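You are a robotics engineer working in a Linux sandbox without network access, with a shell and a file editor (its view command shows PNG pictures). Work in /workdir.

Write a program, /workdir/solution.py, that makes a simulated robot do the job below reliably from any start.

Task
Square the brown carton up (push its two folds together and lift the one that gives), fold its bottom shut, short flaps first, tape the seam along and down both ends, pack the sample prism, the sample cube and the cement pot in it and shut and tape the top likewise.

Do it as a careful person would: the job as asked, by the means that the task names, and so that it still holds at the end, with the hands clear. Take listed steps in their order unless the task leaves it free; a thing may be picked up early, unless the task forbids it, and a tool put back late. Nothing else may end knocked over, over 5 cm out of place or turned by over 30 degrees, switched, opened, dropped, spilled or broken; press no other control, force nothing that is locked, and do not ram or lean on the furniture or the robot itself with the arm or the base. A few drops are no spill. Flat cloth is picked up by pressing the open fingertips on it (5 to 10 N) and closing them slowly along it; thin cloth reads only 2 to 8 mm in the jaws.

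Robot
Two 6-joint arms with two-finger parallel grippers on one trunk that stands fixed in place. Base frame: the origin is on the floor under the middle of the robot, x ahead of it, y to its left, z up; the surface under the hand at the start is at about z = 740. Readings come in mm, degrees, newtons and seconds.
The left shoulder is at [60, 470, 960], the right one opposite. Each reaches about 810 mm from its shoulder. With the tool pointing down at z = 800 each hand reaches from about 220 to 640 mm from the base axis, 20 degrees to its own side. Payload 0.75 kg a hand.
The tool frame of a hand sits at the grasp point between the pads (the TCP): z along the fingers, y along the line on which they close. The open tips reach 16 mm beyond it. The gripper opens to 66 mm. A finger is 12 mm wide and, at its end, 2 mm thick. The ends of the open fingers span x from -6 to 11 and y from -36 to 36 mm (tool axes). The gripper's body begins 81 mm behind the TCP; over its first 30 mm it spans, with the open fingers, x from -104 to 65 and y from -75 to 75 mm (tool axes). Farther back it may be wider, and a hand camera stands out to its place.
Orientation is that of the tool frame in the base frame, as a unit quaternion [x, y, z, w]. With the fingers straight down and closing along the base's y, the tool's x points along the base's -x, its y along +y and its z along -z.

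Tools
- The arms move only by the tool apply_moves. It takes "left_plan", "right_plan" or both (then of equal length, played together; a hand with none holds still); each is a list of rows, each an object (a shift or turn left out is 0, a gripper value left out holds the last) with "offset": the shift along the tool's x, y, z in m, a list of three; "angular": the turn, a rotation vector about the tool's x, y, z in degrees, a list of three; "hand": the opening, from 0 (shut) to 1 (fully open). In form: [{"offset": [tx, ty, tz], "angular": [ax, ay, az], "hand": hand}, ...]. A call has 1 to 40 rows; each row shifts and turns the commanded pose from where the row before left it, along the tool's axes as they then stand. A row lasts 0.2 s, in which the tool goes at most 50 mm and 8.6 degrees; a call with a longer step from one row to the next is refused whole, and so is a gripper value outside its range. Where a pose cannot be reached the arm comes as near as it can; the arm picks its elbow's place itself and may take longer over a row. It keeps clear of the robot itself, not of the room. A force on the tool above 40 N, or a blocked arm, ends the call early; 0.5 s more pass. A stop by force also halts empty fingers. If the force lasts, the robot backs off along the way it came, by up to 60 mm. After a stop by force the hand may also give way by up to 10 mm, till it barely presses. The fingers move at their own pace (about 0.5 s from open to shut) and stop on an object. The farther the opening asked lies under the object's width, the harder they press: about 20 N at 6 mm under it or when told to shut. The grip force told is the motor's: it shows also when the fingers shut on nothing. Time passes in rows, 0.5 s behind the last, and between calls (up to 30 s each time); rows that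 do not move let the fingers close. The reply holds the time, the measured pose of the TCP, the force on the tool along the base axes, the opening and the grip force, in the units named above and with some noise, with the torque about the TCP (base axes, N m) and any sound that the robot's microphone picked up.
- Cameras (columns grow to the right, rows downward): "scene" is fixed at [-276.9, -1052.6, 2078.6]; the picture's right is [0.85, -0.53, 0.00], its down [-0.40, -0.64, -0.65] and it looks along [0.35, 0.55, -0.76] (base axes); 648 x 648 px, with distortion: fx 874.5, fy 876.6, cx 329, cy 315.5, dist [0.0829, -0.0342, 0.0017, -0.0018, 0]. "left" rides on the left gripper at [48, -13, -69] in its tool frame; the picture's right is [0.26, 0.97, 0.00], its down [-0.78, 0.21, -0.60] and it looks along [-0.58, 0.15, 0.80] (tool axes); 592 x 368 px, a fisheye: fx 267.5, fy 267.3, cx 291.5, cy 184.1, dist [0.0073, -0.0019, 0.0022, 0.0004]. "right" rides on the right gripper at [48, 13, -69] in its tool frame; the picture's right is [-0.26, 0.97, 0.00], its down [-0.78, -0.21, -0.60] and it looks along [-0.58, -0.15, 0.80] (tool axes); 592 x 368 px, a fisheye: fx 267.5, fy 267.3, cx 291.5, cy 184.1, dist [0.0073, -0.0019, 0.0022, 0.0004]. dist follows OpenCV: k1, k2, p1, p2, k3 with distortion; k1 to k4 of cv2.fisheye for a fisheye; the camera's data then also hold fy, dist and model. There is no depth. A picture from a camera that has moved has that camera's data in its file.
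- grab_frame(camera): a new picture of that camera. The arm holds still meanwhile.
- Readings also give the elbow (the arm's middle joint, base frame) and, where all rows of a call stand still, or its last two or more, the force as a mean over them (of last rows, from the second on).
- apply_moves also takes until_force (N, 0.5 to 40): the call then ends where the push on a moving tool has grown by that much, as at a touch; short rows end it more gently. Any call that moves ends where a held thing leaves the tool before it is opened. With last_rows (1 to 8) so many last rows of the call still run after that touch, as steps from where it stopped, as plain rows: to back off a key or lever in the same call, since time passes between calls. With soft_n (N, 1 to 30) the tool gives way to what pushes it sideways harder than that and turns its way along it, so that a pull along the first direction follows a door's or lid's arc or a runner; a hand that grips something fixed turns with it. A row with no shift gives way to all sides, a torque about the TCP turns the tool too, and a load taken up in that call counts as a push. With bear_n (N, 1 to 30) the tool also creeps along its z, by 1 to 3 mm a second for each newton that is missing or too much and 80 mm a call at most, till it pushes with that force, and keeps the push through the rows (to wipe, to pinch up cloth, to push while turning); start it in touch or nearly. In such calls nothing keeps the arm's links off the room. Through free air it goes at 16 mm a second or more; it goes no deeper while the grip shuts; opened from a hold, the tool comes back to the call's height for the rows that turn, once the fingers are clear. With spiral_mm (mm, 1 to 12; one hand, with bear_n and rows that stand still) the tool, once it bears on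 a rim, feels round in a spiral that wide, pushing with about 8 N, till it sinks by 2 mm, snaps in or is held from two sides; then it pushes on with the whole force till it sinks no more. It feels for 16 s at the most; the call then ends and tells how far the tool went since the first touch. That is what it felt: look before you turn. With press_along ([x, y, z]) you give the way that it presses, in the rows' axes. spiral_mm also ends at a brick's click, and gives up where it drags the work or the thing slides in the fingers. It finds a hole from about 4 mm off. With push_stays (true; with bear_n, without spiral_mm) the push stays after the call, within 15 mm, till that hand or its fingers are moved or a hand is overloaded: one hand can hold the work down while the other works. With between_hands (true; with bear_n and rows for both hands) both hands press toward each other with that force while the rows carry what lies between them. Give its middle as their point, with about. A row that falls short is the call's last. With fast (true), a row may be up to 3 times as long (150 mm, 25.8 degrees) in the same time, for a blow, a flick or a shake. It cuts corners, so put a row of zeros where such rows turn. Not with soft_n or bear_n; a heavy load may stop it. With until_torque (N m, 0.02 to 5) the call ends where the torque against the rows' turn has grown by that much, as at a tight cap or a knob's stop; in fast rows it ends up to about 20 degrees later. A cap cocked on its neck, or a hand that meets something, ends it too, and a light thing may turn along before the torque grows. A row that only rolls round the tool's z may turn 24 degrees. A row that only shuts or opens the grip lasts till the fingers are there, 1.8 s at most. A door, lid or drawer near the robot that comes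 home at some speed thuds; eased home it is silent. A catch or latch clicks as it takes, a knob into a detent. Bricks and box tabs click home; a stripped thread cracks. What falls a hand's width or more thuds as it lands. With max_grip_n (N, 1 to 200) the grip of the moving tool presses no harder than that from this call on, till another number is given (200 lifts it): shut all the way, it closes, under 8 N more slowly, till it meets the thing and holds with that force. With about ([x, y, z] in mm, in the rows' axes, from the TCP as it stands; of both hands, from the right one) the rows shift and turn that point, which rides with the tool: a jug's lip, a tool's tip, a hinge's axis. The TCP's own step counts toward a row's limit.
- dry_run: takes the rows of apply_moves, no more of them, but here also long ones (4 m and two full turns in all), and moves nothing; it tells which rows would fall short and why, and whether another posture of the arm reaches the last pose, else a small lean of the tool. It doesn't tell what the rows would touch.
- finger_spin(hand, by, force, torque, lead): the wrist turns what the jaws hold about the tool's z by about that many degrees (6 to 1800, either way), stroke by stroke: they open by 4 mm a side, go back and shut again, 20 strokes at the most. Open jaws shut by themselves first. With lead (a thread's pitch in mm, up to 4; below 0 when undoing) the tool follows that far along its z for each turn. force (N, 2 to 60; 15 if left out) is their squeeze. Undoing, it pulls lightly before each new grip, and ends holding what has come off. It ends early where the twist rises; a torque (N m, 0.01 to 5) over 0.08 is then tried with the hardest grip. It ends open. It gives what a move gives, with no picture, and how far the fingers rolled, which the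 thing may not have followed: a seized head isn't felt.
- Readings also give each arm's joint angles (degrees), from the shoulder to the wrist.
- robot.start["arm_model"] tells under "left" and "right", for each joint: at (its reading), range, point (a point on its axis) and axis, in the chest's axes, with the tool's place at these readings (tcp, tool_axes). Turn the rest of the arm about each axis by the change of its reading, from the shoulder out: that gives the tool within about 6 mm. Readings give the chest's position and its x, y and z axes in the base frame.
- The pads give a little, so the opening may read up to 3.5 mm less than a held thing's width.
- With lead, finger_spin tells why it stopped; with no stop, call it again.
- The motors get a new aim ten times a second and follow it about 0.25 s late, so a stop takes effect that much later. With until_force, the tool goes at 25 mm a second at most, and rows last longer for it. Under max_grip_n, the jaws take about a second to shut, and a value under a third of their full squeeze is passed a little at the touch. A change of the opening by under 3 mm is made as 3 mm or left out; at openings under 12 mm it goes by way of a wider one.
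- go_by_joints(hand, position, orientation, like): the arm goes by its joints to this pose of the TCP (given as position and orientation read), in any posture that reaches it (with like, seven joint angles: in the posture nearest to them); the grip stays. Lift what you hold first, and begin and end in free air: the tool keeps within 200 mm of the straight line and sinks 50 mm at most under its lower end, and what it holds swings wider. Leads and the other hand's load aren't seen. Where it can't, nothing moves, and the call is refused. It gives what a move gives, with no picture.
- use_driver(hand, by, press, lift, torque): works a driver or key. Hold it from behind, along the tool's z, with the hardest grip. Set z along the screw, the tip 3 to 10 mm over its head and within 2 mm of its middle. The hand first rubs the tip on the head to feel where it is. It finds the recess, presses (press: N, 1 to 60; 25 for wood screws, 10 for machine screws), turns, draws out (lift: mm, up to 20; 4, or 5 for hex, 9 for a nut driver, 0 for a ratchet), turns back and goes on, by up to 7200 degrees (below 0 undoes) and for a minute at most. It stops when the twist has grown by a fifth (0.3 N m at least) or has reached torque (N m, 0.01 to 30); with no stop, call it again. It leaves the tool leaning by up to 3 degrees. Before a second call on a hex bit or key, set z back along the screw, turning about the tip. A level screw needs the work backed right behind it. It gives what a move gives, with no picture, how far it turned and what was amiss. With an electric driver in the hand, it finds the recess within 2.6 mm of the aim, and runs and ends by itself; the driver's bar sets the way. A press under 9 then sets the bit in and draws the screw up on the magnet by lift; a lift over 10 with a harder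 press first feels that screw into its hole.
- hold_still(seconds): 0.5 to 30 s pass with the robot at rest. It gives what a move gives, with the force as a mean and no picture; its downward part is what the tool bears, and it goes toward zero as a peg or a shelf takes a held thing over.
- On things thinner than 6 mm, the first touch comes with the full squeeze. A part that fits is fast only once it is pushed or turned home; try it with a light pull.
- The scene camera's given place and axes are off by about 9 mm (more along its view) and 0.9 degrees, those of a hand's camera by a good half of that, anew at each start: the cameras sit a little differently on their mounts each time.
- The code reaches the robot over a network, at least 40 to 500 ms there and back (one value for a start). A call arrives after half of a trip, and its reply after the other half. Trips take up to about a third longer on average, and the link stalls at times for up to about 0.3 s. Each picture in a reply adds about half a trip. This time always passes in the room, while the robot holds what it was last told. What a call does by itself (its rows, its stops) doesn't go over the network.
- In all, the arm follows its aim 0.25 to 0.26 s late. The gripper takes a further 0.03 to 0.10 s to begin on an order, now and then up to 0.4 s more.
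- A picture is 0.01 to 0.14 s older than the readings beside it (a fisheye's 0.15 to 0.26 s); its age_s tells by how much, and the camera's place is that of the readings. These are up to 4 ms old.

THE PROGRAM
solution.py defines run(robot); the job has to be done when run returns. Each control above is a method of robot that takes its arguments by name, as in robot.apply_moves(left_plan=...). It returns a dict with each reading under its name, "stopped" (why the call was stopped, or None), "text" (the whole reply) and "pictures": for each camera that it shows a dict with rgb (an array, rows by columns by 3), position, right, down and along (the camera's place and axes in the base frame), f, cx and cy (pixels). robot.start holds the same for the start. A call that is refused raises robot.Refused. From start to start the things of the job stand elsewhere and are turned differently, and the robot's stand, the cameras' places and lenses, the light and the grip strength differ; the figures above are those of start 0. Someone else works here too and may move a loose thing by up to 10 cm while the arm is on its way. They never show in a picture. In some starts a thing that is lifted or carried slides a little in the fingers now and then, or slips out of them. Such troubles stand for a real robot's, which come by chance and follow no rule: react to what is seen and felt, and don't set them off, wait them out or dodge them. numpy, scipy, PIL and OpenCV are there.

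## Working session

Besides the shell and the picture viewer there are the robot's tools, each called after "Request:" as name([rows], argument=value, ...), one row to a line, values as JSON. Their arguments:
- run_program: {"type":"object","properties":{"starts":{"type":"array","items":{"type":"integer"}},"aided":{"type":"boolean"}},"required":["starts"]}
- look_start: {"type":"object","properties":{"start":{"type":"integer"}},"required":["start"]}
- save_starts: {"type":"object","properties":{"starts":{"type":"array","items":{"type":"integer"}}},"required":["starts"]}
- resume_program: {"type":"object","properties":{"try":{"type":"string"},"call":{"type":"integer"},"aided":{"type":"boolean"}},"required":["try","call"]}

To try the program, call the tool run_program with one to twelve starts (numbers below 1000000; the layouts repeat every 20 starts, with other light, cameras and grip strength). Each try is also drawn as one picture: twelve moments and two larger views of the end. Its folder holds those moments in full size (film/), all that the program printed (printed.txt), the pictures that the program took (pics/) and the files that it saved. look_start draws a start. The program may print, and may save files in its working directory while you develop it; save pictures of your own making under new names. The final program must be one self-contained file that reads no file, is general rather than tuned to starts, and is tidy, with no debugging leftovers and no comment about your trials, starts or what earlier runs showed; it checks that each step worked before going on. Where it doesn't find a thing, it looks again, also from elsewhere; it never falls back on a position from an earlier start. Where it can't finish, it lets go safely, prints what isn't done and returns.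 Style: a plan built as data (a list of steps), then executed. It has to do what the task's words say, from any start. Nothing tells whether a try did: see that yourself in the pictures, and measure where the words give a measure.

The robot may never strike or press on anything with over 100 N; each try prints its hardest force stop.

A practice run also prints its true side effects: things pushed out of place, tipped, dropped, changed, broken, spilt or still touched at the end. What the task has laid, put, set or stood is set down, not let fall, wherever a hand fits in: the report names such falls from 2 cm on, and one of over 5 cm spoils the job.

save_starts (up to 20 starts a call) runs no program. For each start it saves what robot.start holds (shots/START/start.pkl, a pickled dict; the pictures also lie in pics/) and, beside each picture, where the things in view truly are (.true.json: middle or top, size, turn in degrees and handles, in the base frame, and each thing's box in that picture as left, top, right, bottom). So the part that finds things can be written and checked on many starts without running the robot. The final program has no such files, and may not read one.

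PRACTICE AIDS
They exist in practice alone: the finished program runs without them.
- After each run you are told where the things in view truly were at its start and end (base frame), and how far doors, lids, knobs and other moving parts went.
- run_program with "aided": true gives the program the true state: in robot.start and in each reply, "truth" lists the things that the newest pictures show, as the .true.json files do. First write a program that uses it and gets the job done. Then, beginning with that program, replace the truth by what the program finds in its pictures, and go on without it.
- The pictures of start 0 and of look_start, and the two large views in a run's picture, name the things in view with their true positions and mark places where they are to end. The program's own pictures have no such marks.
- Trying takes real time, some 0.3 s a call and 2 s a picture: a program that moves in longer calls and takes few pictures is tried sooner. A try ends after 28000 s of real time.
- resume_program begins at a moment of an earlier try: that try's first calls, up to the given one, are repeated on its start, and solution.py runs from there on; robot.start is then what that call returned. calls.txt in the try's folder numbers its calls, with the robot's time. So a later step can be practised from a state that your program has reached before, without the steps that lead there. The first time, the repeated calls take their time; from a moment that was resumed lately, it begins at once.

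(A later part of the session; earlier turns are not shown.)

```bash
cd /workdir && for s in 62; do n=$(grep -n "===== tape bottom" runs/116_start$s/log.txt | head -1 | cut -d: -f1); sed -n "$((n-12)),$((n+48))p" runs/116_start$s/log.txt | cut -c1-220; done; grep -n "def truth_roller" -A16 dev/patch.py
```

```text
[433]    raised? 2 25 [0.]
[433]    raised? 2 35 [0.]
[433]    raised? 2 45 [0.]
[433]    raised? 2 55 [0.]
[433]    raised? 2 65 [0.]
[433]    raised? 2 75 []
[433] ===== take gun clock 689 cpu 71
[433]   handy [ True  True] [60.25 25.55]
[439]   seen blue tape gun [ 356.38 -542.91] 37.86 (119, 0.86) | true cent [359.0, -544.0, 769.0] yaw 38.0 tilt 0
[448]   feel right [1.  0.1 0.1 0.6 0.7 2.7 4.2] 2.18
[454]   gun width 22.2
[461]   hold pivot 20.8 inplane -0.1 twist 0.1 grip [-79.88 -16.76  32.37] roller [ 81.53 -35.59 218.01] (75, 0.71) w 21.8 | true pivot 20.2 inplane 0.3 twist 0.0 grip [-82.35 -13.81  30.41] roller [ 78.73 -36.88 221.99]
[461] ===== tape bottom clock 739 cpu 73
[465]   hold pivot 19.7 inplane 0.1 twist -0.0 grip [-82.02 -16.78  32.8 ] roller [ 78.96 -34.8  221.4 ] (93, 0.58) w 21.8 | true pivot 20.5 inplane 0.1 twist 0.0 grip [-80.53 -15.49  28.1 ] roller [ 76.87 -36.28 220.55]
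[470]   hold pivot 22.1 inplane 1.4 twist 0.1 grip [-57.54 -17.54  32.71] roller [ 78.56 -29.43 196.07] (117, 0.57) w 21.8 | true pivot 20.7 inplane 0.2 twist 0.0 grip [-80.21 -13.85  26.19] roller [ 75.6  -37.47 220.79]
[474]   hold pivot 22.3 inplane 0.1 twist 0.1 grip [-56.91 -16.86  33.07] roller [ 79.12 -34.86 194.34] (130, 0.67) w 21.8 | true pivot 20.3 inplane 0.4 twist 0.0 grip [-81.08 -14.85  27.  ] roller [ 75.39 -35.61 221.91]
[474]   roll (-156, 70, -68) sw 22.3/20.3 rk 0.1 at [-149.   -2.   69.] pitch -70 true [-156.   12.   46.] [] cent [243.0, -122.0, 881.0] yaw -91.0 tilt 90 86 90
[478]   hold pivot 22.2 inplane 0.0 twist 0.0 grip [-59.72 -16.75  33.01] roller [ 79.75 -35.15 197.07] (108, 0.62) w 21.8 | true pivot 20.5 inplane -0.1 twist 0.0 grip [-81.52 -15.41  26.57] roller [ 75.8  -36.98 221.9 
[478]   roll (-156, 40, -78) sw 22.2/20.5 rk 0.0 at [-154.    0.   37.] pitch -75 true [-158.   13.   16.] [] cent [243.0, -122.0, 881.0] yaw -91.0 tilt 90 86 90
[482]   hold pivot 22.4 inplane 0.0 twist 0.1 grip [-60.28 -16.88  32.88] roller [ 80.25 -34.98 197.49] (103, 0.6) w 21.8 | true pivot 20.2 inplane -0.2 twist 0.0 grip [-80.25 -14.58  26.62] roller [ 74.35 -38.05 221.01]
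[482]   roll (-156, 15, -86) sw 22.4/20.2 rk 0.0 at [-155.    0.   15.] pitch -78 true [-156.   15.   -5.] [] cent [243.0, -122.0, 881.0] yaw -91.0 tilt 90 86 90
[486]   hold pivot 22.2 inplane -0.1 twist 0.0 grip [-61.86 -16.8   32.83] roller [ 80.24 -35.51 199.12] (96, 0.59) w 21.8 | true pivot 20.9 inplane 0.2 twist 0.0 grip [-80.57 -14.73  26.91] roller [ 77.44 -36.41 220.53]
[486]   roll (-138, 15, -86) sw 22.2/20.9 rk -0.1 at [-137.    2.    8.] pitch -80 true [-140.   13.  -10.] [] cent [243.0, -122.0, 881.0] yaw -91.0 tilt 90 86 90
[490]   hold pivot 21.4 inplane 5.2 twist -0.0 grip [-62.15 -16.02  32.21] roller [ 78.18 -17.55 202.93] (93, 0.58) w 22.2 | true pivot 19.6 inplane 4.0 twist 0.0 grip [-81.76 -14.85  26.68] roller [ 73.31 -21.36 225.25]
[490]   roll (-135.5, 15, -86, 3, 0, 6.3) sw 21.4/19.6 rk 5.2 at [-132.    1.   12.] pitch -77 true [-130.   13.   -7.] [] cent [243.0, -122.0, 881.0] yaw -91.0 tilt 90 86 90
[494]   hold pivot 21.5 inplane 5.3 twist -0.0 grip [-61.9  -16.26  32.19] roller [ 78.44 -16.91 202.57] (90, 0.55) w 22.2 | true pivot 20.1 inplane 4.7 twist 0.0 grip [-82.12 -15.09  26.63] roller [ 75.23 -18.64 225.2 ]
[494]   roll (-135.5, 15, -86, 4, 0, 6.3) sw 21.5/20.1 rk 5.3 at [-129.    0.   18.] pitch -77 true [-130.   12.   -2.] [] cent [243.0, -122.0, 881.0] yaw -91.0 tilt 90 86 90
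[498]   hold pivot 21.5 inplane 5.4 twist -0.0 grip [-62.   -16.14  31.91] roller [ 78.25 -16.53 202.81] (94, 0.56) w 22.2 | true pivot 20.2 inplane 5.1 twist 0.0 grip [-82.07 -14.78  26.45] roller [ 75.76 -17.2  225.14]
[498]   roll (-135.5, 15, -86, 5, 0, 6.3) sw 21.5/20.2 rk 5.4 at [-130.    3.   18.] pitch -77 true [-131.   13.   -1.] [] cent [243.0, -122.0, 881.0] yaw -91.0 tilt 90 86 90
[502]   hold pivot 21.3 inplane 6.6 twist -0.1 grip [-62.36 -16.19  32.24] roller [ 78.21 -12.18 203.53] (89, 0.53) w 22.6 | true pivot 19.5 inplane 6.4 twist 0.0 grip [-82.85 -15.19  26.79] roller [ 73.63 -11.8  226.97]
[502]   roll (-135.5, 15, -86, 6, 0, 6.3) sw 21.3/19.5 rk 6.6 at [-129.    3.   18.] pitch -76 true [-131.   16.   -2.] [] cent [243.0, -123.0, 881.0] yaw -91.0 tilt 90 86 90
[503]   ! {'heard': 'rip'}
[506]   hold pivot 21.4 inplane 6.8 twist -0.0 grip [-62.44 -16.22  32.22] roller [ 78.33 -11.34 203.61] (88, 0.52) w 22.6 | true pivot 20.2 inplane 6.3 twist 0.0 grip [-82.28 -14.96  26.57] roller [ 75.71 -12.21 225.69]
[506]   roll (-135.5, 15, -86, 7, 0, 6.3) sw 21.4/20.2 rk 6.8 at [-129.    3.   20.] pitch -76 true [-130.   14.    0.] ['rip'] cent [243.0, -123.0, 881.0] yaw -91.0 tilt 90 86 90
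[509]   carton bottom up [ 328.54 -119.46] -90.54 shear 88.0 [90 90 90 90] (18, 'l', 110, 0.82) front wall [ 242. -116.  882.] | true cent [243.0, -123.0, 881.0] yaw -91.0 tilt 90 87.7 86 90 90 90
[513]   hold pivot 21.4 inplane 7.0 twist -0.0 grip [-62.11 -16.18  31.96] roller [ 78.2  -10.71 203.35] (93, 0.48) w 22.6 | true pivot 19.7 inplane 6.0 twist 0.0 grip [-82.6  -15.07  27.06] roller [ 74.52 -13.45 226.33]
[513]   roll (-135.5, 28, -82, 7.5, 0, 6.3) sw 21.4/19.7 rk 7.0 at [-125.   16.   25.] pitch -75 true [-124.   28.    5.] [] cent [243.0, -123.0, 881.0] yaw -91.0 tilt 90 86 90
[517]   hold pivot 21.3 inplane 7.0 twist -0.0 grip [-61.22 -16.3   32.14] roller [ 77.55 -10.88 202.64] (90, 0.48) w 22.6 | true pivot 20.1 inplane 6.5 twist 0.0 grip [-81.77 -14.91  26.47] roller [ 75.28 -11.52 225.35]
[517]   roll (-135.5, 40, -78, 7.5, 0, 6.3) sw 21.3/20.1 rk 7.0 at [-123.   12.   36.] pitch -74 true [-126.   23.   16.] [] cent [242.0, -123.0, 881.0] yaw -91.0 tilt 90 86 90
[521]   hold pivot 21.3 inplane 6.9 twist -0.0 grip [-61.42 -16.07  31.75] roller [ 77.16 -11.26 203.02] (93, 0.49) w 22.6 | true pivot 19.9 inplane 6.2 twist 0.0 grip [-82.09 -14.91  26.37] roller [ 74.35 -12.61 225.95]
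[521]   roll (-135.5, 40, -78, 8.5, 0, 6.3) sw 21.3/19.9 rk 6.9 at [-123.   10.   39.] pitch -74 true [-125.   21.   19.] [] cent [242.0, -123.0, 881.0] yaw -91.0 tilt 90 86 90
[521] TROUBLE the tape does not take on the carton's end
[521] ===== centre bottom clock 808 cpu 82
[522]   let go True [ 5.72  7.07 55.77]
[524]   ! {'heard': 'snap'}
[533] ===== shut bottom clock 848 cpu 82
[533] ===== take gun clock 848 cpu 82
[533]   handy [ True  True] [60.25 25.55]
[538]   seen blue tape gun [ 378.25 -535.96] 32.68 (132, 0.81) | true cent [382.0, -537.0, 769.0] yaw 33.0 tilt 0
[538]   handy [ True  True] [39.74 25.  ]
[543]   seen blue tape gun [ 378.62 -535.95] 32.71 (133, 0.91) | true cent [382.0, -537.0, 769.0] yaw 33.0 tilt 0
[552]   feel right [0.7 0.7 0.7 0.6 0.4 2.4 4.4] 2.36
[556]   gun width 21.8
[563]   hold pivot 19.3 inplane -0.2 twist 0.1 grip [-80.1  -16.76  32.57] roller [ 76.43 -35.82 220.1 ] (72, 0.67) w 21.8 | true pivot 18.5 inplane -0.1 twist 0.0 grip [-81.59 -14.28  30.13] roller [ 71.69 -38.15 223.32
[563] ===== tape bottom clock 898 cpu 84
[567]   hold pivot 18.0 inplane -0.1 twist -0.1 grip [-83.75 -16.77  32.1 ] roller [ 72.57 -35.69 225.3 ] (107, 0.64) w 21.8 | true pivot 18.8 inplane 0.3 twist 0.0 grip [-80.14 -14.65  27.89] roller [ 70.39 -36.37 222.4
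[572]   hold pivot 20.8 inplane 1.5 twist 0.1 grip [-57.37 -17.69  33.52] roller [ 74.96 -29.01 197.39] (119, 0.59) w 21.8 | true pivot 18.8 inplane -0.3 twist 0.0 grip [-80.88 -14.4   27.12] roller [ 69.76 -38.95 223.07
[576]   hold pivot 20.8 inplane -0.1 twist 0.0 grip [-57.76 -16.8   33.14] roller [ 74.65 -35.38 196.98] (126, 0.63) w 21.8 | true pivot 19.0 inplane -0.3 twist 0.0 grip [-81.93 -14.8   27.51] roller [ 71.08 -38.5  223.7
[576]   roll (-156, 70, -68) sw 20.8/19.0 rk -0.1 at [-148.   -1.   71.] pitch -70 true [-153.   12.   47.] [] cent [242.0, -123.0, 881.0] yaw -91.0 tilt 90 86 90
[580]   hold pivot 20.7 inplane -0.2 twist 0.1 grip [-58.9  -16.81  32.83] roller [ 74.17 -35.76 198.32] (108, 0.63) w 21.8 | true pivot 18.6 inplane -0.4 twist 0.0 grip [-80.73 -14.89  26.94] roller [ 68.9  -38.82 223.1
[580]   roll (-156, 40, -78) sw 20.7/18.6 rk -0.2 at [-153.    0.   40.] pitch -74 true [-156.   14.   19.] [] cent [242.0, -123.0, 881.0] yaw -91.0 tilt 90 86 90
72:def truth_roller(job, w):
73-    G = job.right.tool() @ job.holds['right'][1]; p = apply(inv(job.carton.frame) @ G, ROLLER); H = job.holds['right'][1]
74-    t = true('blue tape gun'); c = true('inside top'); C = level(*c['centre'][:2], job.carton.frame[2, 3], (c['yaw'] + 180) % 180 - 180) if c else job.carton.frame
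75-    q = t and apply(inv(C) @ job.right.tool() @ true_hold(job), ROLLER)
76-    log('  roll', tuple(round(float(x), 1) if x % 1 else int(x) for x in w), f'sw {job.seat[0]:.1f}/{atand(true_hold(job)[0, 0], true_hold(job)[2, 0]):.1f} rk {job.seat[1]:.1f}' if t else '', 'at', np.round(p), 'pitch', round(atand(G[2, 0], -G[:3, 0] @ job.carton.along)), 'true', t and np.round(q), job.heard, brief('brown carton'), *flaps('top' if job.carton.stance == 'upright' else 'bottom')[::2])
```

```bash
cd /workdir && grep -n "hold pivot\|TROUBLE\|=====" runs/116_start63/log.txt | sed -n '8,22p;/tape bottom/,+4p' | cut -c1-220 | head -40; cat src/c_vision.py; cat dev/lib.py
```

```text
93:[394] ===== shut bottom clock 688 cpu 60
144:[468] ===== take gun clock 801 cpu 64
149:[494]   hold pivot 18.1 inplane -0.3 twist 0.1 grip [-77.7  -17.39  33.91] roller [ 72.51 -35.58 218.87] (163, 0.62) w 21.8 | true pivot 18.4 inplane 0.1 twist 0.0 grip [-80.37 -18.82  29.08] roller [ 70.16 -32.88 22
150:[494] ===== tape bottom clock 850 cpu 66
150:[494] ===== tape bottom clock 850 cpu 66
151:[498]   hold pivot 19.8 inplane -0.6 twist -0.0 grip [-77.5  -17.31  34.99] roller [ 79.76 -36.89 215.85] (152, 0.54) w 21.8 | true pivot 19.1 inplane -0.0 twist 0.0 grip [-79.99 -17.63  30.5 ] roller [ 73.82 -34.4  
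151:[498]   hold pivot 19.8 inplane -0.6 twist -0.0 grip [-77.5  -17.31  34.99] roller [ 79.76 -36.89 215.85] (152, 0.54) w 21.8 | true pivot 19.1 inplane -0.0 twist 0.0 grip [-79.99 -17.63  30.5 ] roller [ 73.82 -34.4  
152:[503]   hold pivot 21.0 inplane -0.9 twist -0.1 grip [-75.55 -17.28  35.05] roller [ 83.2  -38.05 212.19] (107, 0.51) w 21.8 | true pivot 18.4 inplane 0.1 twist 0.0 grip [-80.59 -17.47  34.39] roller [ 75.27 -34.11 2
152:[503]   hold pivot 21.0 inplane -0.9 twist -0.1 grip [-75.55 -17.28  35.05] roller [ 83.2  -38.05 212.19] (107, 0.51) w 21.8 | true pivot 18.4 inplane 0.1 twist 0.0 grip [-80.59 -17.47  34.39] roller [ 75.27 -34.11 2
153:[507]   hold pivot 20.3 inplane -0.9 twist -0.1 grip [-72.67 -17.18  35.79] roller [ 80.44 -38.03 210.22] (101, 0.51) w 21.8 | true pivot 18.3 inplane -0.4 twist 0.0 grip [-80.08 -17.36  34.04] roller [ 74.21 -36.36 
153:[507]   hold pivot 20.3 inplane -0.9 twist -0.1 grip [-72.67 -17.18  35.79] roller [ 80.44 -38.03 210.22] (101, 0.51) w 21.8 | true pivot 18.3 inplane -0.4 twist 0.0 grip [-80.08 -17.36  34.04] roller [ 74.21 -36.36 
155:[511]   hold pivot 20.1 inplane -1.1 twist 0.0 grip [-71.75 -17.08  36.12] roller [ 79.71 -38.93 209.36] (88, 0.47) w 21.8 | true pivot 18.7 inplane -0.3 twist 0.0 grip [-80.59 -17.91  34.16] roller [ 75.99 -35.34 22
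155:[511]   hold pivot 20.1 inplane -1.1 twist 0.0 grip [-71.75 -17.08  36.12] roller [ 79.71 -38.93 209.36] (88, 0.47) w 21.8 | true pivot 18.7 inplane -0.3 twist 0.0 grip [-80.59 -17.91  34.16] roller [ 75.99 -35.34 22
157:[515]   hold pivot 19.8 inplane -1.1 twist 0.1 grip [-72.   -17.07  36.04] roller [ 78.65 -39.14 210.02] (93, 0.52) w 21.8 | true pivot 18.6 inplane -0.7 twist 0.0 grip [-79.2  -18.59  33.6 ] roller [ 74.58 -36.18 21
159:[519]   hold pivot 19.9 inplane -1.2 twist 0.0 grip [-71.84 -17.04  36.12] roller [ 79.03 -39.43 209.64] (86, 0.49) w 21.8 | true pivot 18.5 inplane -0.6 twist 0.0 grip [-80.12 -18.49  33.64] roller [ 74.59 -35.63 22
161:[523]   hold pivot 18.8 inplane 4.7 twist -0.1 grip [-73.32 -17.82  35.95] roller [ 76.46 -16.64 215.24] (65, 0.42) w 22.9 | true pivot 17.6 inplane 6.4 twist 0.0 grip [-81.31 -18.    33.83] roller [ 72.74  -9.02 225
164:[527]   hold pivot 18.8 inplane 4.8 twist -0.0 grip [-73.52 -17.81  35.8 ] roller [ 76.46 -16.28 215.47] (68, 0.46) w 22.9 | true pivot 17.6 inplane 7.0 twist 0.0 grip [-80.43 -17.71  33.38] roller [ 72.06  -7.23 224
168:[534]   hold pivot 19.2 inplane 4.9 twist -0.1 grip [-73.05 -17.7   35.94] roller [ 77.87 -15.89 214.51] (81, 0.5) w 22.9 | true pivot 18.1 inplane 5.8 twist 0.0 grip [-81.08 -18.44  33.68] roller [ 74.26 -11.08 224.
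170:[538]   hold pivot 18.7 inplane 4.9 twist -0.1 grip [-73.62 -17.84  36.11] roller [ 76.4  -15.88 215.64] (91, 0.53) w 22.9 | true pivot 17.3 inplane 7.0 twist 0.0 grip [-80.99 -17.89  33.76] roller [ 71.27  -6.98 225
172:[542]   hold pivot 18.9 inplane 4.9 twist -0.1 grip [-73.33 -17.86  36.25] roller [ 77.17 -15.54 215.07] (90, 0.52) w 22.9 | true pivot 17.6 inplane 6.1 twist 0.0 grip [-81.77 -18.41  34.18] roller [ 73.27  -9.53 225
206:[626] ===== tape bottom clock 1121 cpu 142
207:[630]   hold pivot 23.0 inplane -0.5 twist 0.2 grip [-71.59 -17.32  30.37] roller [ 84.17 -36.48 207.74] (158, 0.6) w 21.8 | true pivot 22.5 inplane -0.4 twist 0.0 grip [-74.63 -17.65  25.13] roller [ 79.08 -35.8  21
208:[635]   hold pivot 24.2 inplane -0.7 twist -0.1 grip [-69.74 -17.31  30.7 ] roller [ 87.9  -37.09 203.99] (126, 0.61) w 21.8 | true pivot 22.4 inplane 0.1 twist 0.0 grip [-75.83 -17.85  28.22] roller [ 82.   -33.69 2
209:[639]   hold pivot 24.1 inplane -0.9 twist 0.0 grip [-68.48 -17.22  30.83] roller [ 87.03 -38.2  202.79] (101, 0.52) w 21.8 | true pivot 22.9 inplane -0.6 twist 0.0 grip [-76.27 -17.65  28.77] roller [ 84.25 -36.47 2
211:[643]   hold pivot 23.3 inplane -1.1 twist 0.1 grip [-69.26 -17.2   30.61] roller [ 84.54 -38.74 204.63] (83, 0.49) w 21.8 | true pivot 22.6 inplane -0.1 twist 0.0 grip [-75.46 -18.3   28.15] roller [ 82.36 -34.19 21
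# -------------------------------------------------------------------------------------- vision

class View:
    """A picture with its camera; each tint is an image that is high on things of that colour."""

    def __init__(self, picture):
        R = np.column_stack([picture["right"], picture["down"], picture["along"]]).astype(float)
        self.T = pose(picture["position"], Rotation.from_matrix(R).as_matrix())
        self.focal = vec(picture["f"], picture.get("fy", picture["f"]))
        self.centre = vec(picture["cx"], picture["cy"])
        self.dist = np.asarray(picture.get("dist", np.zeros(5)), float)
        self.fisheye = picture.get("model") == "fisheye"
        self.hiding = np.zeros((0, 4))
        self.rgb = np.asarray(picture["rgb"])
        self.size = vec(self.rgb.shape[1], self.rgb.shape[0])
        self.gains = np.ones(3)
        self.tints = {}

    def table_gains(self):
        """The colour gains that make the table, which fills most of a wide picture, neutral."""
        points = grid(range(220, 760, 12), range(-680, 300, 12), (TABLE,))
        column, row = self.project(points[self.sees(points)]).astype(int).T
        colours = self.rgb[row, column] + 1.0
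        colours = colours[colours.sum(1) > 0.6 * np.percentile(colours.sum(1), 75)]
        shares = colours / colours.mean(1, keepdims=True)
        warmth = shares[:, 0] - shares[:, 2]
        return 1 / np.median(shares[warmth < np.percentile(warmth, 15) + 0.2], 0) if len(shares) > 50 else np.ones(3)

    def tint(self, name):
        if name not in self.tints:
            red, green, blue = cv2.split(cv2.GaussianBlur((self.rgb * self.gains).astype(np.float32), (0, 0), 0.6))
            total = red + green + blue + 20
            self.tints[name] = {"brown": lambda: (red - blue) / total,
                                "orange": lambda: np.maximum((red - blue) / total - 0.15, 0),
                                "blue": lambda: np.maximum((blue - red) / total, 0),
                                "red": lambda: np.maximum((red - green) / total - 0.05, 0),
                                "grey": lambda: 0.5 * np.log(total),
                                "light": lambda: total / np.percentile(total, 75)}[name]()
        return self.tints[name]

    def sample(self, name, uv):
        return ndimage.map_coordinates(self.tint(name), [uv[..., 1], uv[..., 0]], order=1, mode="nearest")

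    def lens(self, P):
        """Pixels of points in the camera's frame."""
        k = self.dist
        if self.fisheye:
            r = np.maximum(norm(P[..., :2]), 1e-9)
            t = np.minimum(np.arctan2(r, P[..., 2]), 1.6)
            t2 = t * t
            scale = t * (1 + t2 * (k[0] + t2 * (k[1] + t2 * (k[2] + t2 * k[3])))) / r
            return P[..., :2] * scale[..., None] * self.focal + self.centre
        x, y = np.moveaxis(P[..., :2] / np.maximum(P[..., 2:], 1e-6), -1, 0)
        r2 = np.minimum(x * x + y * y, 1.2)
        scale = 1 + r2 * (k[0] + r2 * (k[1] + r2 * k[4]))
        return np.stack([x * scale + 2 * k[2] * x * y + k[3] * (r2 + 2 * x * x),
                         y * scale + k[2] * (r2 + 2 * y * y) + 2 * k[3] * x * y], -1) * self.focal + self.centre

    def project(self, points):
        return self.lens(apply(inv(self.T), points))

    def rays(self, uv):
        flat, k = (uv - self.centre) / self.focal, self.dist
        if self.fisheye:
            t = r = np.maximum(norm(flat), 1e-9)
            for _ in range(5):
                t2 = t * t
                t = r / (1 + t2 * (k[0] + t2 * (k[1] + t2 * (k[2] + t2 * k[3]))))
            P = np.column_stack([flat * (np.sin(t) / r)[:, None], np.cos(t)])
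        else:
            P = np.column_stack([flat, np.ones(len(flat))])
            for _ in range(6):
                P[:, :2] -= (self.lens(P) - uv) / self.focal
        return unit(P) @ self.T[:3, :3].T

    def framed(self, uv, border=4):
        return ((uv > border) & (uv < self.size - 1 - border)).all(-1)

    def sees(self, points):
        """Which points lie in the picture and are not hidden by the robot."""
        offset, balls = points - self.T[:3, 3], self.hiding[:, :3] - self.T[:3, 3]
        depth = unit(offset) @ balls.T
        hidden = ((balls ** 2).sum(1) - depth ** 2 < self.hiding[:, 3] ** 2) & (depth > 0) & (depth < norm(offset)[..., None] + 5)
        hidden, eye = hidden.any(-1), self.T[:3, 3]
        for z in (PLATFORM_TOP, PLATFORM_TOP - 55):
            crossing = eye + offset * ((z - eye[2]) / np.minimum(offset[..., 2:], -1e-6))
            hidden |= (points[..., 2] < z) & (crossing[..., 0] < PLATFORM_FRONT) & (np.abs(crossing[..., 1]) < 640)
        return self.framed(self.project(points)) & ~hidden


class Solid:
    """A thing's shape as tinted boxes."""

    def __init__(self, frames, halves, tints):
        self.frames, self.halves, self.tints = np.array(frames), np.array(halves, float), np.array(tints)

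    def __add__(self, other):
        return Solid([*self.frames, *other.frames], [*self.halves, *other.halves], [*self.tints, *other.tints])

    def at(self, T):
        return Solid(T @ self.frames, self.halves, self.tints)

    def bounds(self, T):
        """The box round this solid when it is at T."""
        reach = (np.abs(self.frames[:, :3, :3]) @ self.halves[..., None])[..., 0]
        low, high = (self.frames[:, :3, 3] - reach).min(0), (self.frames[:, :3, 3] + reach).max(0)
        return T @ pose((low + high) / 2), (high - low) / 2

    def points(self, box, local):
        return np.einsum("nij,nj->ni", self.frames[box, :3, :3], local * self.halves[box]) + self.frames[box, :3, 3]

    def edge_points(self, step):
        """Points along the boxes' edges: each one's box, its place there (from -1 to 1) and its edge's axis."""
        found = []
        for box, half in enumerate(self.halves):
            for axis in range(3):
                count = int(2 * half[axis] / step + 0.4)
                along = (np.arange(count) + 0.5) / max(count, 1) * 2 - 1
                for corner in itertools.product((-1, 1), repeat=2):
                    local = np.insert(np.tile(vec(*corner), (count, 1)), axis, along, axis=1)
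                    found.append(np.column_stack([[box] * count, local, [axis] * count]))
        found = np.vstack(found)
        return found[:, 0].astype(int), found[:, 1:4], found[:, 4].astype(int)

    def cast(self, origin, rays):
        """Distance to, and number of, the first box that each ray meets."""
        R = self.frames[:, :3, :3]
        start = np.einsum("bij,bi->bj", R, origin - self.frames[:, :3, 3])[:, None]
        way = rays @ R + 1e-12
        a, b = (-self.halves[:, None] - start) / way, (self.halves[:, None] - start) / way
        enter, leave = np.minimum(a, b).max(2), np.maximum(a, b).min(2)
        enter = np.where((enter <= leave) & (enter > 0), enter, np.inf)
        return enter.min(0), enter.argmin(0)


def block(centre, half, tint, yaw=0):
    return Solid([level(*centre, yaw)], [half], [tint])


def drum(centre, radius, half_height, tint, strips=12):
    half = (radius * cosd(90 / strips) * 1.004, radius * sind(90 / strips) * 1.004, half_height)
    return Solid([level(*centre, 180 * i / strips) for i in range(strips)], [half] * strips, [tint] * strips)


Outline = namedtuple("Outline", "box local uv normal")


def pick(outline, which):
    return Outline(*(field[which] for field in outline))


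def outline_in(view, solid, step=8):
    """The edge points at which a tint ends in the picture (of grey things, all in sight), with their normals."""
    box, local, axis = solid.edge_points(step)
    points = solid.points(box, local)
    uv = view.project(points)
    tangent = unit(view.project(points + solid.frames[box, :3, axis]) - uv)
    line = Outline(box, local, uv, np.column_stack([-tangent[:, 1], tangent[:, 0]]))
    depth, origin = norm(points - view.T[:3, 3]), view.T[:3, 3]
    keep = view.sees(points) & (solid.cast(origin, unit(points - origin))[0] > depth - 1) & (solid.tints[box] != "")
    line = pick(line, keep)

    def own(pixels):
        distance, hit = solid.cast(origin, view.rays(line.uv + pixels * line.normal))
        return np.isfinite(distance) & (solid.tints[hit] == solid.tints[line.box])

    ahead, behind = ~own(0.2) & ~own(4) & own(-2), ~own(-0.2) & ~own(-4) & own(2)
    line.normal[behind] *= -1
    return pick(line, (ahead ^ behind) | (solid.tints[line.box] == "grey"))


def steps_across(view, solid, line, uv, width):
    """How much each outline point's tint falls across pixels uv (..., points, 2); 0 by the dark robot."""
    fall = np.zeros(uv.shape[:-1])
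    for tint in set(solid.tints[line.box]):
        own = solid.tints[line.box] == tint
        inner, outer = (uv[..., own, :] + s * width * line.normal[own] for s in (-1, 1))
        step = view.sample(tint, inner) - view.sample(tint, outer)
        if tint == "grey":
            step = 2 * np.abs(step)
        lit = view.sample("light", uv[..., own, :] + (width + 2) * line.normal[own]) > 0.36
        fall[..., own] = step * (lit | (tint in ("orange", "blue", "red")))
    return fall * view.framed(uv)


def match_edges(view, solid, reach, step=8):
    """The outline points that have an edge within reach, moved onto it; and how many were sought."""
    line = outline_in(view, solid, step)
    offsets = span(reach + 0.5, 0.5)
    fall = steps_across(view, solid, line, line.uv + offsets[:, None, None] * line.normal, 1.5)
    best = np.argmax(fall * (1 - 0.3 * np.abs(offsets) / reach)[:, None], 0)
    inner = np.clip(best, 1, len(offsets) - 2)
    a, b, c = (fall[inner + k, np.arange(len(best))] for k in (-1, 0, 1))
    offset = offsets[inner] + 0.5 * np.clip((a - c) / (2 * (a - 2 * b + c) - 1e-9), -1, 1)
    found = (b > 0.05) & (a > 0) & (c > 0) & (best == inner)
    sought = view.sample("light", line.uv + 3.5 * line.normal) > 0.36
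    return pick(line._replace(uv=line.uv + offset[:, None] * line.normal), found), int((found | sought).sum())


def sweep(views, solid, moves, spacing=0):
    """Of many rigid moves of a solid, `spacing` apart, the number of the one that lays its outline best on the pictures."""
    score = np.zeros(len(moves))
    for view in views:
        width = max(3.5, 0.8 * spacing * view.focal[0] / norm(solid.frames[:, :3, 3].mean(0) - view.T[:3, 3]))
        line = outline_in(view, solid)
        line = pick(line, slice(None, None, 1 + len(line.box) // 90))
        uv = view.project(apply(moves, solid.points(line.box, line.local)))
        score += np.clip(steps_across(view, solid, line, uv, width), -0.05, 0.13).sum(1)
    return np.argmax(score)


Fit = namedtuple("Fit", "x share count matches")


def fit(views, shape, sigma, reaches=(9, 6, 4, 3), step=8, slack=0):
    """The parameters x that lay shape(x) on the pictures' edges, and the share of its outline that then fits.

    In close pictures, `slack` millimetres count as one pixel."""
    x, sigma = np.zeros(len(sigma)), np.asarray(sigma, float)
    centres = shape(x).frames[:, :3, 3]
    scales = [np.clip(slack * view.focal[0] / np.percentile(norm(centres - view.T[:3, 3]), 25), 1, 3) for view in views]

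    def misses(x):
        solid = shape(x)
        return np.concatenate([((view.project(solid.points(m.box, m.local)) - m.uv) * m.normal).sum(1) / scale
                               for view, m, scale in zip(views, matches, scales)])

    for reach in reaches:
        matches, sought = zip(*(match_edges(view, shape(x), round(reach * scale), step) for view, scale in zip(views, scales)))
        x = robust_fit(misses, x, sigma, max(1.0, reach / 3))
    count = int((np.abs(misses(x)) < 1.6).sum())
    return Fit(x, count / max(sum(sought), 1), count, matches)


def merit(found, least):
    """By how many outline points a fit is better than one of the least share that counts."""
    return found.count * (1 - least / max(found.share, 0.01))


class TopView:
    """Pictures laid flat on a level plane: rows run along x, columns along y."""

    def __init__(self, x_range, y_range, cell):
        self.cell, self.xs, self.ys = cell, np.arange(*x_range, cell), np.arange(*y_range, cell)

    def lay(self, view, name, z):
        """A tint on the plane at height z, and where the view really shows that plane."""
        points = np.stack(np.meshgrid(self.xs, self.ys, [z], indexing="ij"), -1)[:, :, 0]
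        uv = view.project(points)
        coarse = view.sees(points[::3, ::3]).repeat(3, 0).repeat(3, 1)[:len(self.xs), :len(self.ys)]
        return view.sample(name, uv), coarse & view.framed(uv) & (view.sample("light", uv) > 0.25)

    def votes(self, views, name, z, threshold):
        """From -1 to 1: how surely the plane at z has a tint above a threshold."""
        total, weight = 0, 0
        for view in views:
            tint, shown = self.lay(view, name, z)
            total, weight = total + shown * np.clip((tint - threshold) / 0.04, -1, 1), weight + shown
        return (total / (weight + 0.5)).astype(np.float32)

    def median(self, views, name, z):
        """A tint on the plane at z, less each view's own median, as most views show it; 0 where none does."""
        layers = [np.ma.array(tint, mask=~shown) for tint, shown in (self.lay(view, name, z) for view in views)]
        return np.ma.median(np.ma.array([layer - np.ma.median(layer) for layer in layers]), 0).filled(0).astype(np.float32)

    def kernel(self, yaw, size, weigh):
        """weigh(u, v) on cells round the middle, in axes turned by yaw."""
        x, y = np.meshgrid(span(size, self.cell), span(size, self.cell), indexing="ij")
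        return weigh(x * cosd(yaw) + y * sind(yaw), y * cosd(yaw) - x * sind(yaw)).astype(np.float32)

    def respond(self, image, yaw, size, weigh):
        return cv2.filter2D(image, -1, self.kernel(yaw, size, weigh), borderType=cv2.BORDER_CONSTANT)

    def peaks(self, yaws, score_at, count=1):
        """Score, x, y and yaw of the highest separate points of the maps score_at(yaw)."""
        scores = np.array([score_at(yaw) for yaw in yaws])
        top, found = scores.max(0), []
        for _ in range(count):
            i, j = np.unravel_index(np.argmax(top), top.shape)
            found.append((float(top[i, j]), self.xs[i], self.ys[j], yaws[np.argmax(scores[:, i, j])]))
            top[np.hypot(self.xs[:, None] - self.xs[i], self.ys - self.ys[j]) < 30] = -np.inf
        return found


def rectangle(u, v, half_u, half_v):
    return (np.abs(u) <= half_u) & (np.abs(v) <= half_v)


def contrast(inside, around):
    """A kernel that gives 1 where all inside votes yes and all around votes no."""
    around = around & ~inside
    return 0.5 * inside / inside.sum() - 0.5 * around / around.sum()


"""exec this: the program's names, plus loaders for the views of a try"""
import glob, os, json, pickle
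exec(''.join(open(f).read() for f in sorted(glob.glob('/workdir/src/[a-z]_*.py'))) + open('/workdir/dev/patch.py').read())
def log(*a): print(*[round(float(x), 2) if isinstance(x, (float, np.floating)) else x for x in a]) if VERBOSE[0] else None
VERBOSE = [True]
def folder(t, s=None): return glob.glob(f'/workdir/runs/{int(t):03d}_start{"*" if s is None else s}')[0]
class NoRobot:
    class Refused(Exception): pass
    start = pickle.load(open('/workdir/shots/0/start.pkl', 'rb'))
def load(d, step='end'):
    D = pickle.load(open(d + '/dev.pkl', 'rb')); job = Job(NoRobot)
    restore(job, pickle.loads([s for s in D['states'] if s[0].startswith(step)][-1][2]))
    files = sorted(glob.glob(d + '/pics/*.png'), key=lambda f: int(os.path.basename(f).split('_')[0]))
    files = files[len(files) - len(D['views']):]; views = []
    for e, f in zip(D['views'], files):
        assert e['camera'] in os.path.basename(f), (e['camera'], f)
        v = View.__new__(View); vars(v).update(e); v.tints = {}; v.rgb = cv2.imread(f)[:, :, ::-1].copy(); views.append(v)
    return job, views
def draw(v, solid=None, matches=None, balls=False):
    im = v.rgb[:, :, ::-1].copy()
    if solid is not None:
        for p in outline_in(v, solid, 5).uv: cv2.circle(im, tuple(np.round(p * 4).astype(int)), 3, (0, 255, 0), -1, cv2.LINE_AA, 2)
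    if matches is not None:
        for p in matches.uv: cv2.circle(im, tuple(np.round(p).astype(int)), 1, (0, 0, 255), -1)
    if balls:
        g = grid(range(6, im.shape[1], 8), range(6, im.shape[0], 8)); s = v.sees(v.T[:3, 3] + v.rays(g) * 1500)
        for p in g[~s]: cv2.circle(im, tuple(p.astype(int)), 1, (255, 0, 255), -1)
    cv2.putText(im, f'{v.n} {v.camera[0]}', (4, 16), 0, .5, (0, 255, 255), 1)
    return im
def montage(ims, cols=3, scale=1.0, name='s'):
    ims = [cv2.resize(i, None, fx=scale * min(1, 368 / i.shape[0] if i.shape[0] == 648 else 1), fy=scale * min(1, 368 / i.shape[0] if i.shape[0] == 648 else 1), interpolation=cv2.INTER_AREA) for i in ims]
    h, w = max(i.shape[0] for i in ims), max(i.shape[1] for i in ims); out = np.zeros((h * -(-len(ims) // cols), w * min(cols, len(ims)), 3), np.uint8)
    for k, i in enumerate(ims): out[k // cols * h:k // cols * h + i.shape[0], k % cols * w:k % cols * w + i.shape[1]] = i if i.ndim == 3 else i[..., None]
    cv2.imwrite(f'/workdir/tmp/{name}.png', out)
```

```bash
cd /workdir && grep -n "GUN\b\|HELD_GUN\|HANDLE\|ROLL" src/d_things.py | head -30; sed -n 1,71p dev/patch.py | cut -c1-260; sed -n 150,175p runs/116_start63/log.txt | grep -v "hold pivot" | cut -c1-200
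```

```text
78:        body = self.solid if gun is None else self.solid + GUN.at(gun)
113:ROLL, ROLLER, GUN_CENTRE = vec(34.5, 9.5, 32), vec(141, -52, 31), vec(15, -5, 22)
114:HANDLE = vec(-89.5, -17, 30)
115:GUN = (drum(ROLL, 52, 24, "orange") + drum(ROLL, 35.5, 24.5, "blue") + drum(ROLLER, 12, 25, "", 3)
118:       + block(HANDLE, (63.5, 10.5, 11), "blue") + block(HANDLE, (63.5, 9, 14.5), "blue")
119:       + block(HANDLE, (63.5, 5.5, 16), "blue") + block((-33, -17, 12), (7, 10, 8), "blue"))
120:HELD_GUN = GUN + drum(ROLLER, 12.3, 24, "orange", 4)    # from the side, the tape is seen round the roller
124:GUN_BALLS = np.array([(*ROLL, 58), (*ROLLER, 28), (100, -25, 30, 34), (-60, -17, 30, 20), (-100, -17, 30, 20),
179:    middle, half = GUN.at(T).bounds(np.eye(4))
192:    marks = [("blue", HANDLE + along * X) for along in span(50, 20)] + [("orange", ROLL + 44 * heading(a)) for a in (0, 90, 270)]
203:        moves = pose(apply(guess, HANDLE)) @ pose(NONE, from_rotvec(np.outer(span(24, 8), guess[:3, 0]))) @ pose(-apply(guess, HANDLE))
205:        guess = moves[sweep(views, GUN.at(guess), moves, 4)] @ guess
206:        found = fit(views, lambda x: GUN.at(guess @ small(x)), (8, 8, 8, 8, 6, 6), (9, 7, 5, 4, 3), 6)
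209:    fits = [fit_on_table(views, GUN, turned(guess, Z, turn, apply(guess, HANDLE)), 28)
220:    on_roll = sum((GUN.tints[match.box] == "orange").sum() for match in found.matches)


# ---- development only
import pickle, traceback, time as _time
np.set_printoptions(precision=2, suppress=True, linewidth=220)
DEV = dict(n=0, truth={}, states=[], views=[], calls=[], out=None, clock=0)
def log(*a):
    if DEV['out'] is None: DEV['out'] = open('log.txt', 'w')
    print(f"[{DEV['n']}]", *[round(float(x), 2) if isinstance(x, (float, np.floating)) else x for x in a], file=DEV['out']); DEV['out'].flush()
def take_truth(reply):
    for t in reply.get('truth') or []: DEV['truth'][t['name'].replace('brown carton ', '')] = dict(t, time=DEV['n'])
def record(rig, control, r):
    DEV['n'] += 1; take_truth(r); DEV['clock'] = r.get('clock', DEV['clock'])
    extra = {k: str(v)[:130] for k, v in r.items() if k not in ('text', 'truth', 'pictures', 'clock', 'taken', 'arm_model', 'stops so far') and not k.startswith(('left_', 'right_', 'chest', 'stopped in')) and 'allow a turn' not in k and v is not None}
    if extra: log('  !', extra)
    DEV['last'] = {k: v for k, v in r.items() if k not in ('pictures', 'truth')} if 'left_width' in r else DEV.get('last')
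def keep_view(rig, view):
    view.n = DEV['n']
    DEV['views'].append({k: v for k, v in vars(view).items() if k not in ('rgb', 'tints')} | dict(truth=dict(DEV['truth']), step=DEV.get('step'), tools={s: a.tool() for s, a in rig.arms.items()}))
def true(name):
    t = DEV['truth'].get(name)
    return t and dict(t, age=DEV['n'] - t['time'])
def brief(name):
    t = true(name)
    return t and ' '.join(f'{k[:4]} {t[k]}' for k in ('centre', 'yaw', 'tilt', 'now') if k in t) + (f" OLD{t['age']}" if t['age'] else '')
def flaps(end):
    return [(lambda t: t and (str(int(t['now'])) + '?' * bool(t['age'])))(true(f'{w} {end} flap')) for w in ('front', 'right', 'back', 'left')]
def truth_place(name, place, found=None):
    log('  seen', name, place[:2, 3], yaw_of(place), found and (found.count, round(found.share, 2)), '| true', brief(name))
def truth_hold(job, good):
    T = job.left.tool() @ job.holds['left'][1]; log('  held', good.name, apply(T, good.half[2] * Z), 'width', job.left.width, '| true', brief(good.name))
def truth_carton(c, found=None, reach=None, hands=''):
    near = c.solid.frames[0 if c.stance != 'upright' else 2, :3, 3]; w = true('right wall')
    log('  carton', c.stance, c.base[:2, 3], yaw_of(c.base), 'shear', c.shear, np.round(c.upper).astype(int), found and (reach, ''.join(h[0] for h in hands), found.count, round(found.share, 2)), 'front wall', np.round(near), '| true', brief('brown carton'), w 
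def state_of(job):
    keep = {k: v for k, v in vars(job).items() if k not in ('robot', 'arms', 'left', 'right')}
    return dict(job=dict(keep, carton=job.carton and tuple(job.carton), turning=job.turning and tuple(job.turning), holds={s: (getattr(g, 'name', g), H) for s, (g, H) in job.holds.items()}), arms={s: dict(vars(a)) for s, a in job.arms.items()}, n=DEV['n'], tru
def restore(job, st):
    vars(job).update(st['job']); job.carton = job.carton and Carton(*job.carton); job.turning = job.turning and Carton(*job.turning); job.holds = {s: ({x.name: x for x in GOODS}.get(g, g), H) for s, (g, H) in job.holds.items()}; DEV['n'] = st['n']; DEV['truth'
    if np.shape(job.seat) == (4, 4): job.seat = SEAT
    for s, a in job.arms.items(): vars(a).update(st['arms'][s])
    if job.carton: job.margin = 18.0
def mark(job, name):
    DEV['states'].append((name, DEV['n'], pickle.dumps(state_of(job))))
def skip_step(job, number, step):
    DEV['job'] = job
    if 'RESUME' in globals() and not DEV.get('resumed'):
        if step.name != RESUME[0]: return True
        DEV['resumed'] = True; restore(job, pickle.loads(RESUME[2]))
        if globals().get('UPSET'): regroup(job)
    if DEV.get('stopped'): return True
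    DEV['step'] = step.name; mark(job, step.name); log('=====', step.name, 'clock', int(DEV['clock']), 'cpu', int(_time.process_time()))
    if step.name == globals().get('UNTIL'): DEV['stopped'] = True; return True
_run = run
def run(robot):
    take_truth(robot.start)
    try: _run(robot)
    except Exception:
        log(traceback.format_exc()); print(traceback.format_exc()[-400:])
    if 'job' in DEV: mark(DEV['job'], 'end')
    log('end clock', int(DEV['clock']), 'cpu', int(_time.process_time()))
    pickle.dump({k: DEV[k] for k in ('states', 'views')}, open('dev.pkl', 'wb'))
def true_hold(job, T=None, g=None):
    """gun in the right tool, from the truth"""
    g = g or true('blue tape gun'); T = job.right.tool() if T is None else T; c = apply(inv(T), g['centre']); h = apply(inv(T), g['handles'][0])
    d = c - h; gx = unit(d - Y * (d @ Y)); R = np.column_stack([gx, Y, np.cross(gx, Y)]) @ rot(Z, np.degrees(np.arcsin(d @ Y / 94.5) - np.arcsin(17 / 94.5)))
    return pose(c - R @ vec(0, 0, 29), R)
def hold_text(H):
    return f"pivot {atand(H[0, 0], H[2, 0]):.1f} inplane {np.degrees(np.arcsin(H[1, 0])):.1f} twist {np.degrees(np.arcsin(H[1, 2])):.1f} grip {apply(inv(H), PINCH_POINT)} roller {apply(H, ROLLER)}"
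def truth_gun(job, found=None):
    log('  hold', hold_text(job.holds['right'][1]), found and (found.count, round(found.share, 2)), 'w', job.right.width, *(['| true', hold_text(true_hold(job)), true('blue tape gun')['age']] if true('blue tape gun') else []))
[494] ===== tape bottom clock 850 cpu 66
[507]   roll (-156, 70, -68) sw 20.3/18.3 rk -0.9 at [-153.    2.   74.] pitch -68 true [-158.   12.   68.] [] cent [238.0, -131.0, 881.0] yaw -89.0 tilt 90 87 90
[511]   roll (-156, 40, -78) sw 20.1/18.7 rk -1.1 at [-155.    0.   42.] pitch -76 true [-161.    7.   34.] [] cent [238.0, -131.0, 881.0] yaw -89.0 tilt 90 87 90
[515]   roll (-156, 15, -86) sw 19.8/18.6 rk -1.1 at [-154.    2.   11.] pitch -79 true [-159.    9.    4.] [] cent [238.0, -131.0, 881.0] yaw -89.0 tilt 90 87 90
[519]   roll (-138, 15, -86) sw 19.9/18.5 rk -1.2 at [-137.    0.   14.] pitch -81 true [-143.    8.    6.] [] cent [238.0, -131.0, 881.0] yaw -89.0 tilt 90 87 90
[523]   roll (-135.5, 15, -86, 3, 0, 6.3) sw 18.8/17.6 rk 4.7 at [-128.    2.    9.] pitch -80 true [-136.    9.    2.] [] cent [238.0, -131.0, 881.0] yaw -89.0 tilt 90 87 90
[524]   ! {'heard': 'rip'}
[527]   roll (-135.5, 15, -86, 4, 0, 6.3) sw 18.8/17.6 rk 4.8 at [-128.   -1.   12.] pitch -79 true [-138.    7.    5.] ['rip'] cent [238.0, -131.0, 881.0] yaw -89.0 tilt 90 87 90
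[530]   carton bottom up [ 331.5  -137.03] -91.06 shear 88.0 [90 90 90 90] (18, 'l', 26, 0.6) front wall [ 245. -132.  882.] | true cent [238.0, -131.0, 881.0] yaw -89.0 tilt 90 87.7 87 90 90 91
[530]   carton bottom up [ 331.44 -137.15] -90.99 shear 88.0 [90 90 90 90] (130, 'l', 27, 0.63) front wall [ 245. -133.  882.] | true cent [238.0, -131.0, 881.0] yaw -89.0 tilt 90 87.7 87 90 90 91
[534]   roll (-135.5, 28, -82, 4.5, 0, 6.3) sw 19.2/18.1 rk 4.9 at [-130.   -3.   28.] pitch -77 true [-136.    4.   20.] [] cent [238.0, -132.0, 881.0] yaw -89.0 tilt 90 87 90
[538]   roll (-135.5, 40, -78, 4.5, 0, 6.3) sw 18.7/17.3 rk 4.9 at [-129.   -1.   39.] pitch -76 true [-139.    7.   33.] [] cent [238.0, -132.0, 881.0] yaw -89.0 tilt 90 87 90
[542]   roll (-135.5, 40, -78, 5.5, 0, 6.3) sw 18.9/17.6 rk 4.9 at [-130.   -1.   40.] pitch -75 true [-137.    6.   33.] [] cent [238.0, -132.0, 881.0] yaw -89.0 tilt 90 87 90
[546]   roll (-135.5, 40, -78, 6.5, 0, 6.3) sw 18.7/17.1 rk 4.9 at [-129.    1.   39.] pitch -75 true [-139.   10.   33.] [] cent [237.0, -132.0, 881.0] yaw -89.0 tilt 90 87 90
```

```bash
cd /workdir && sed -n '176,260p' runs/116_start63/log.txt | grep -v "hold pivot\|handy\|candidate\|gun \[" | cut -c1-170; echo; awk 'NR>250' runs/116_start62/log.txt | grep -v "hold pivot\|handy" | tail -22 | cut -c1-170
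```

```text
[550]   roll (-135.5, 40, -78, 7.5, 0, 6.3) sw 18.5/17.7 rk 4.8 at [-128.    1.   39.] pitch -75 true [-136.    8.   33.] [] cent [237.0, -132.0, 881.0] yaw -89.0 tilt 90
[554]   roll (-135.5, 40, -78, 8.5, 0, 6.3) sw 18.8/17.6 rk 5.3 at [-128.   -1.   43.] pitch -75 true [-136.    6.   36.] [] cent [237.0, -133.0, 881.0] yaw -89.0 tilt 90
[554] TROUBLE the tape does not take on the carton's end
[554] ===== centre bottom clock 928 cpu 76
[555]   let go True [ 3.67  3.71 55.63]
[557]   ! {'heard': 'snap'}
[558]   ! {'stopped': 'stopped in row 9 (right hand): the held thing left the tool; the commanded pose is now the measured one', 'heard': 'thud'}
[559]   renew left [ 337.66 -141.18  941.52] [  0.    0.  -15.5] [2.8, -8.3, 5.0]
[560]   renewed left [ 337.18 -140.06  937.71] [2.4, -1.4, 17.4]
[560] TROUBLE stopped in row 9 (right hand): the held thing left the tool
[560] ===== centre bottom clock 948 cpu 76
[561]   let go True [ 2.82  5.78 56.21]
[563] ===== shut bottom clock 954 cpu 76
[563] ===== take gun clock 954 cpu 76
[578]     leaning [(-121, -36), (-58, 47), (-202, -22), (-99, -39), (245, -4), (28, -5), (-152, -28), (-144, -33)]
[578]     on roll 295 484 0.88
[599]     leaning [(-202, -27), (-158, -34), (-192, -31), (212, -5), (214, -4), (58, -3), (-122, -32), (-180, -32)]
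[599]     on roll 154 395 0.89
[614]   feel right [0.9 0.3 0.1 0.2 0.3 2.3 4.3] 2.27
[619]   gun width 22.2
[626] ===== tape bottom clock 1121 cpu 142
[639]   roll (-156, 70, -68) sw 24.1/22.9 rk -0.9 at [-154.    0.   72.] pitch -68 true [-158.    7.   65.] [] cent [235.0, -132.0, 881.0] yaw -89.0 tilt 90 87 90
[643]   roll (-156, 40, -78) sw 23.3/22.6 rk -1.1 at [-154.    3.   41.] pitch -78 true [-160.    8.   35.] [] cent [235.0, -132.0, 881.0] yaw -89.0 tilt 90 87 90
[647]   roll (-156, 15, -86) sw 23.7/22.6 rk -1.2 at [-154.    1.   13.] pitch -80 true [-158.    7.    6.] [] cent [235.0, -132.0, 881.0] yaw -89.0 tilt 90 87 90
[651]   roll (-138, 15, -86) sw 23.5/22.2 rk -1.2 at [-137.    2.   13.] pitch -82 true [-141.    8.    7.] [] cent [235.0, -132.0, 881.0] yaw -89.0 tilt 90 87 90
[655]   roll (-135.5, 15, -86, 3, 0, 6.3) sw 23.4/22.9 rk 4.7 at [-131.   -1.   14.] pitch -80 true [-138.    5.    9.] [] cent [235.0, -132.0, 881.0] yaw -89.0 tilt 90 8
[659]   roll (-135.5, 15, -86, 4, 0, 6.3) sw 23.7/23.3 rk 4.9 at [-130.   -0.    6.] pitch -80 true [-137.    4.   -1.] [] cent [235.0, -132.0, 881.0] yaw -89.0 tilt 90 8
[663]   roll (-135.5, 15, -86, 5, 0, 6.3) sw 23.6/23.0 rk 4.9 at [-130.    0.   16.] pitch -80 true [-137.    5.    9.] [] cent [235.0, -132.0, 881.0] yaw -89.0 tilt 90 8
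[667]   roll (-135.5, 15, -86, 6, 0, 6.3) sw 23.5/23.0 rk 5.1 at [-130.    1.    9.] pitch -80 true [-138.    6.    2.] [] cent [235.0, -132.0, 881.0] yaw -89.0 tilt 90 8
[671]   roll (-135.5, 15, -86, 7, 0, 6.3) sw 23.6/23.0 rk 5.0 at [-130.    1.    8.] pitch -80 true [-137.    6.    1.] [] cent [234.0, -132.0, 881.0] yaw -89.0 tilt 90 8
[675]   roll (-135.5, 15, -86, 8, 0, 6.3) sw 23.0/23.0 rk 5.3 at [-130.    1.   14.] pitch -80 true [-136.    5.    9.] [] cent [234.0, -133.0, 881.0] yaw -89.0 tilt 90 8
[675] TROUBLE the tape does not take on the carton's end
[676]   let go False [ 3.68  2.63 56.22]
[691] end clock 1234 cpu 149
```

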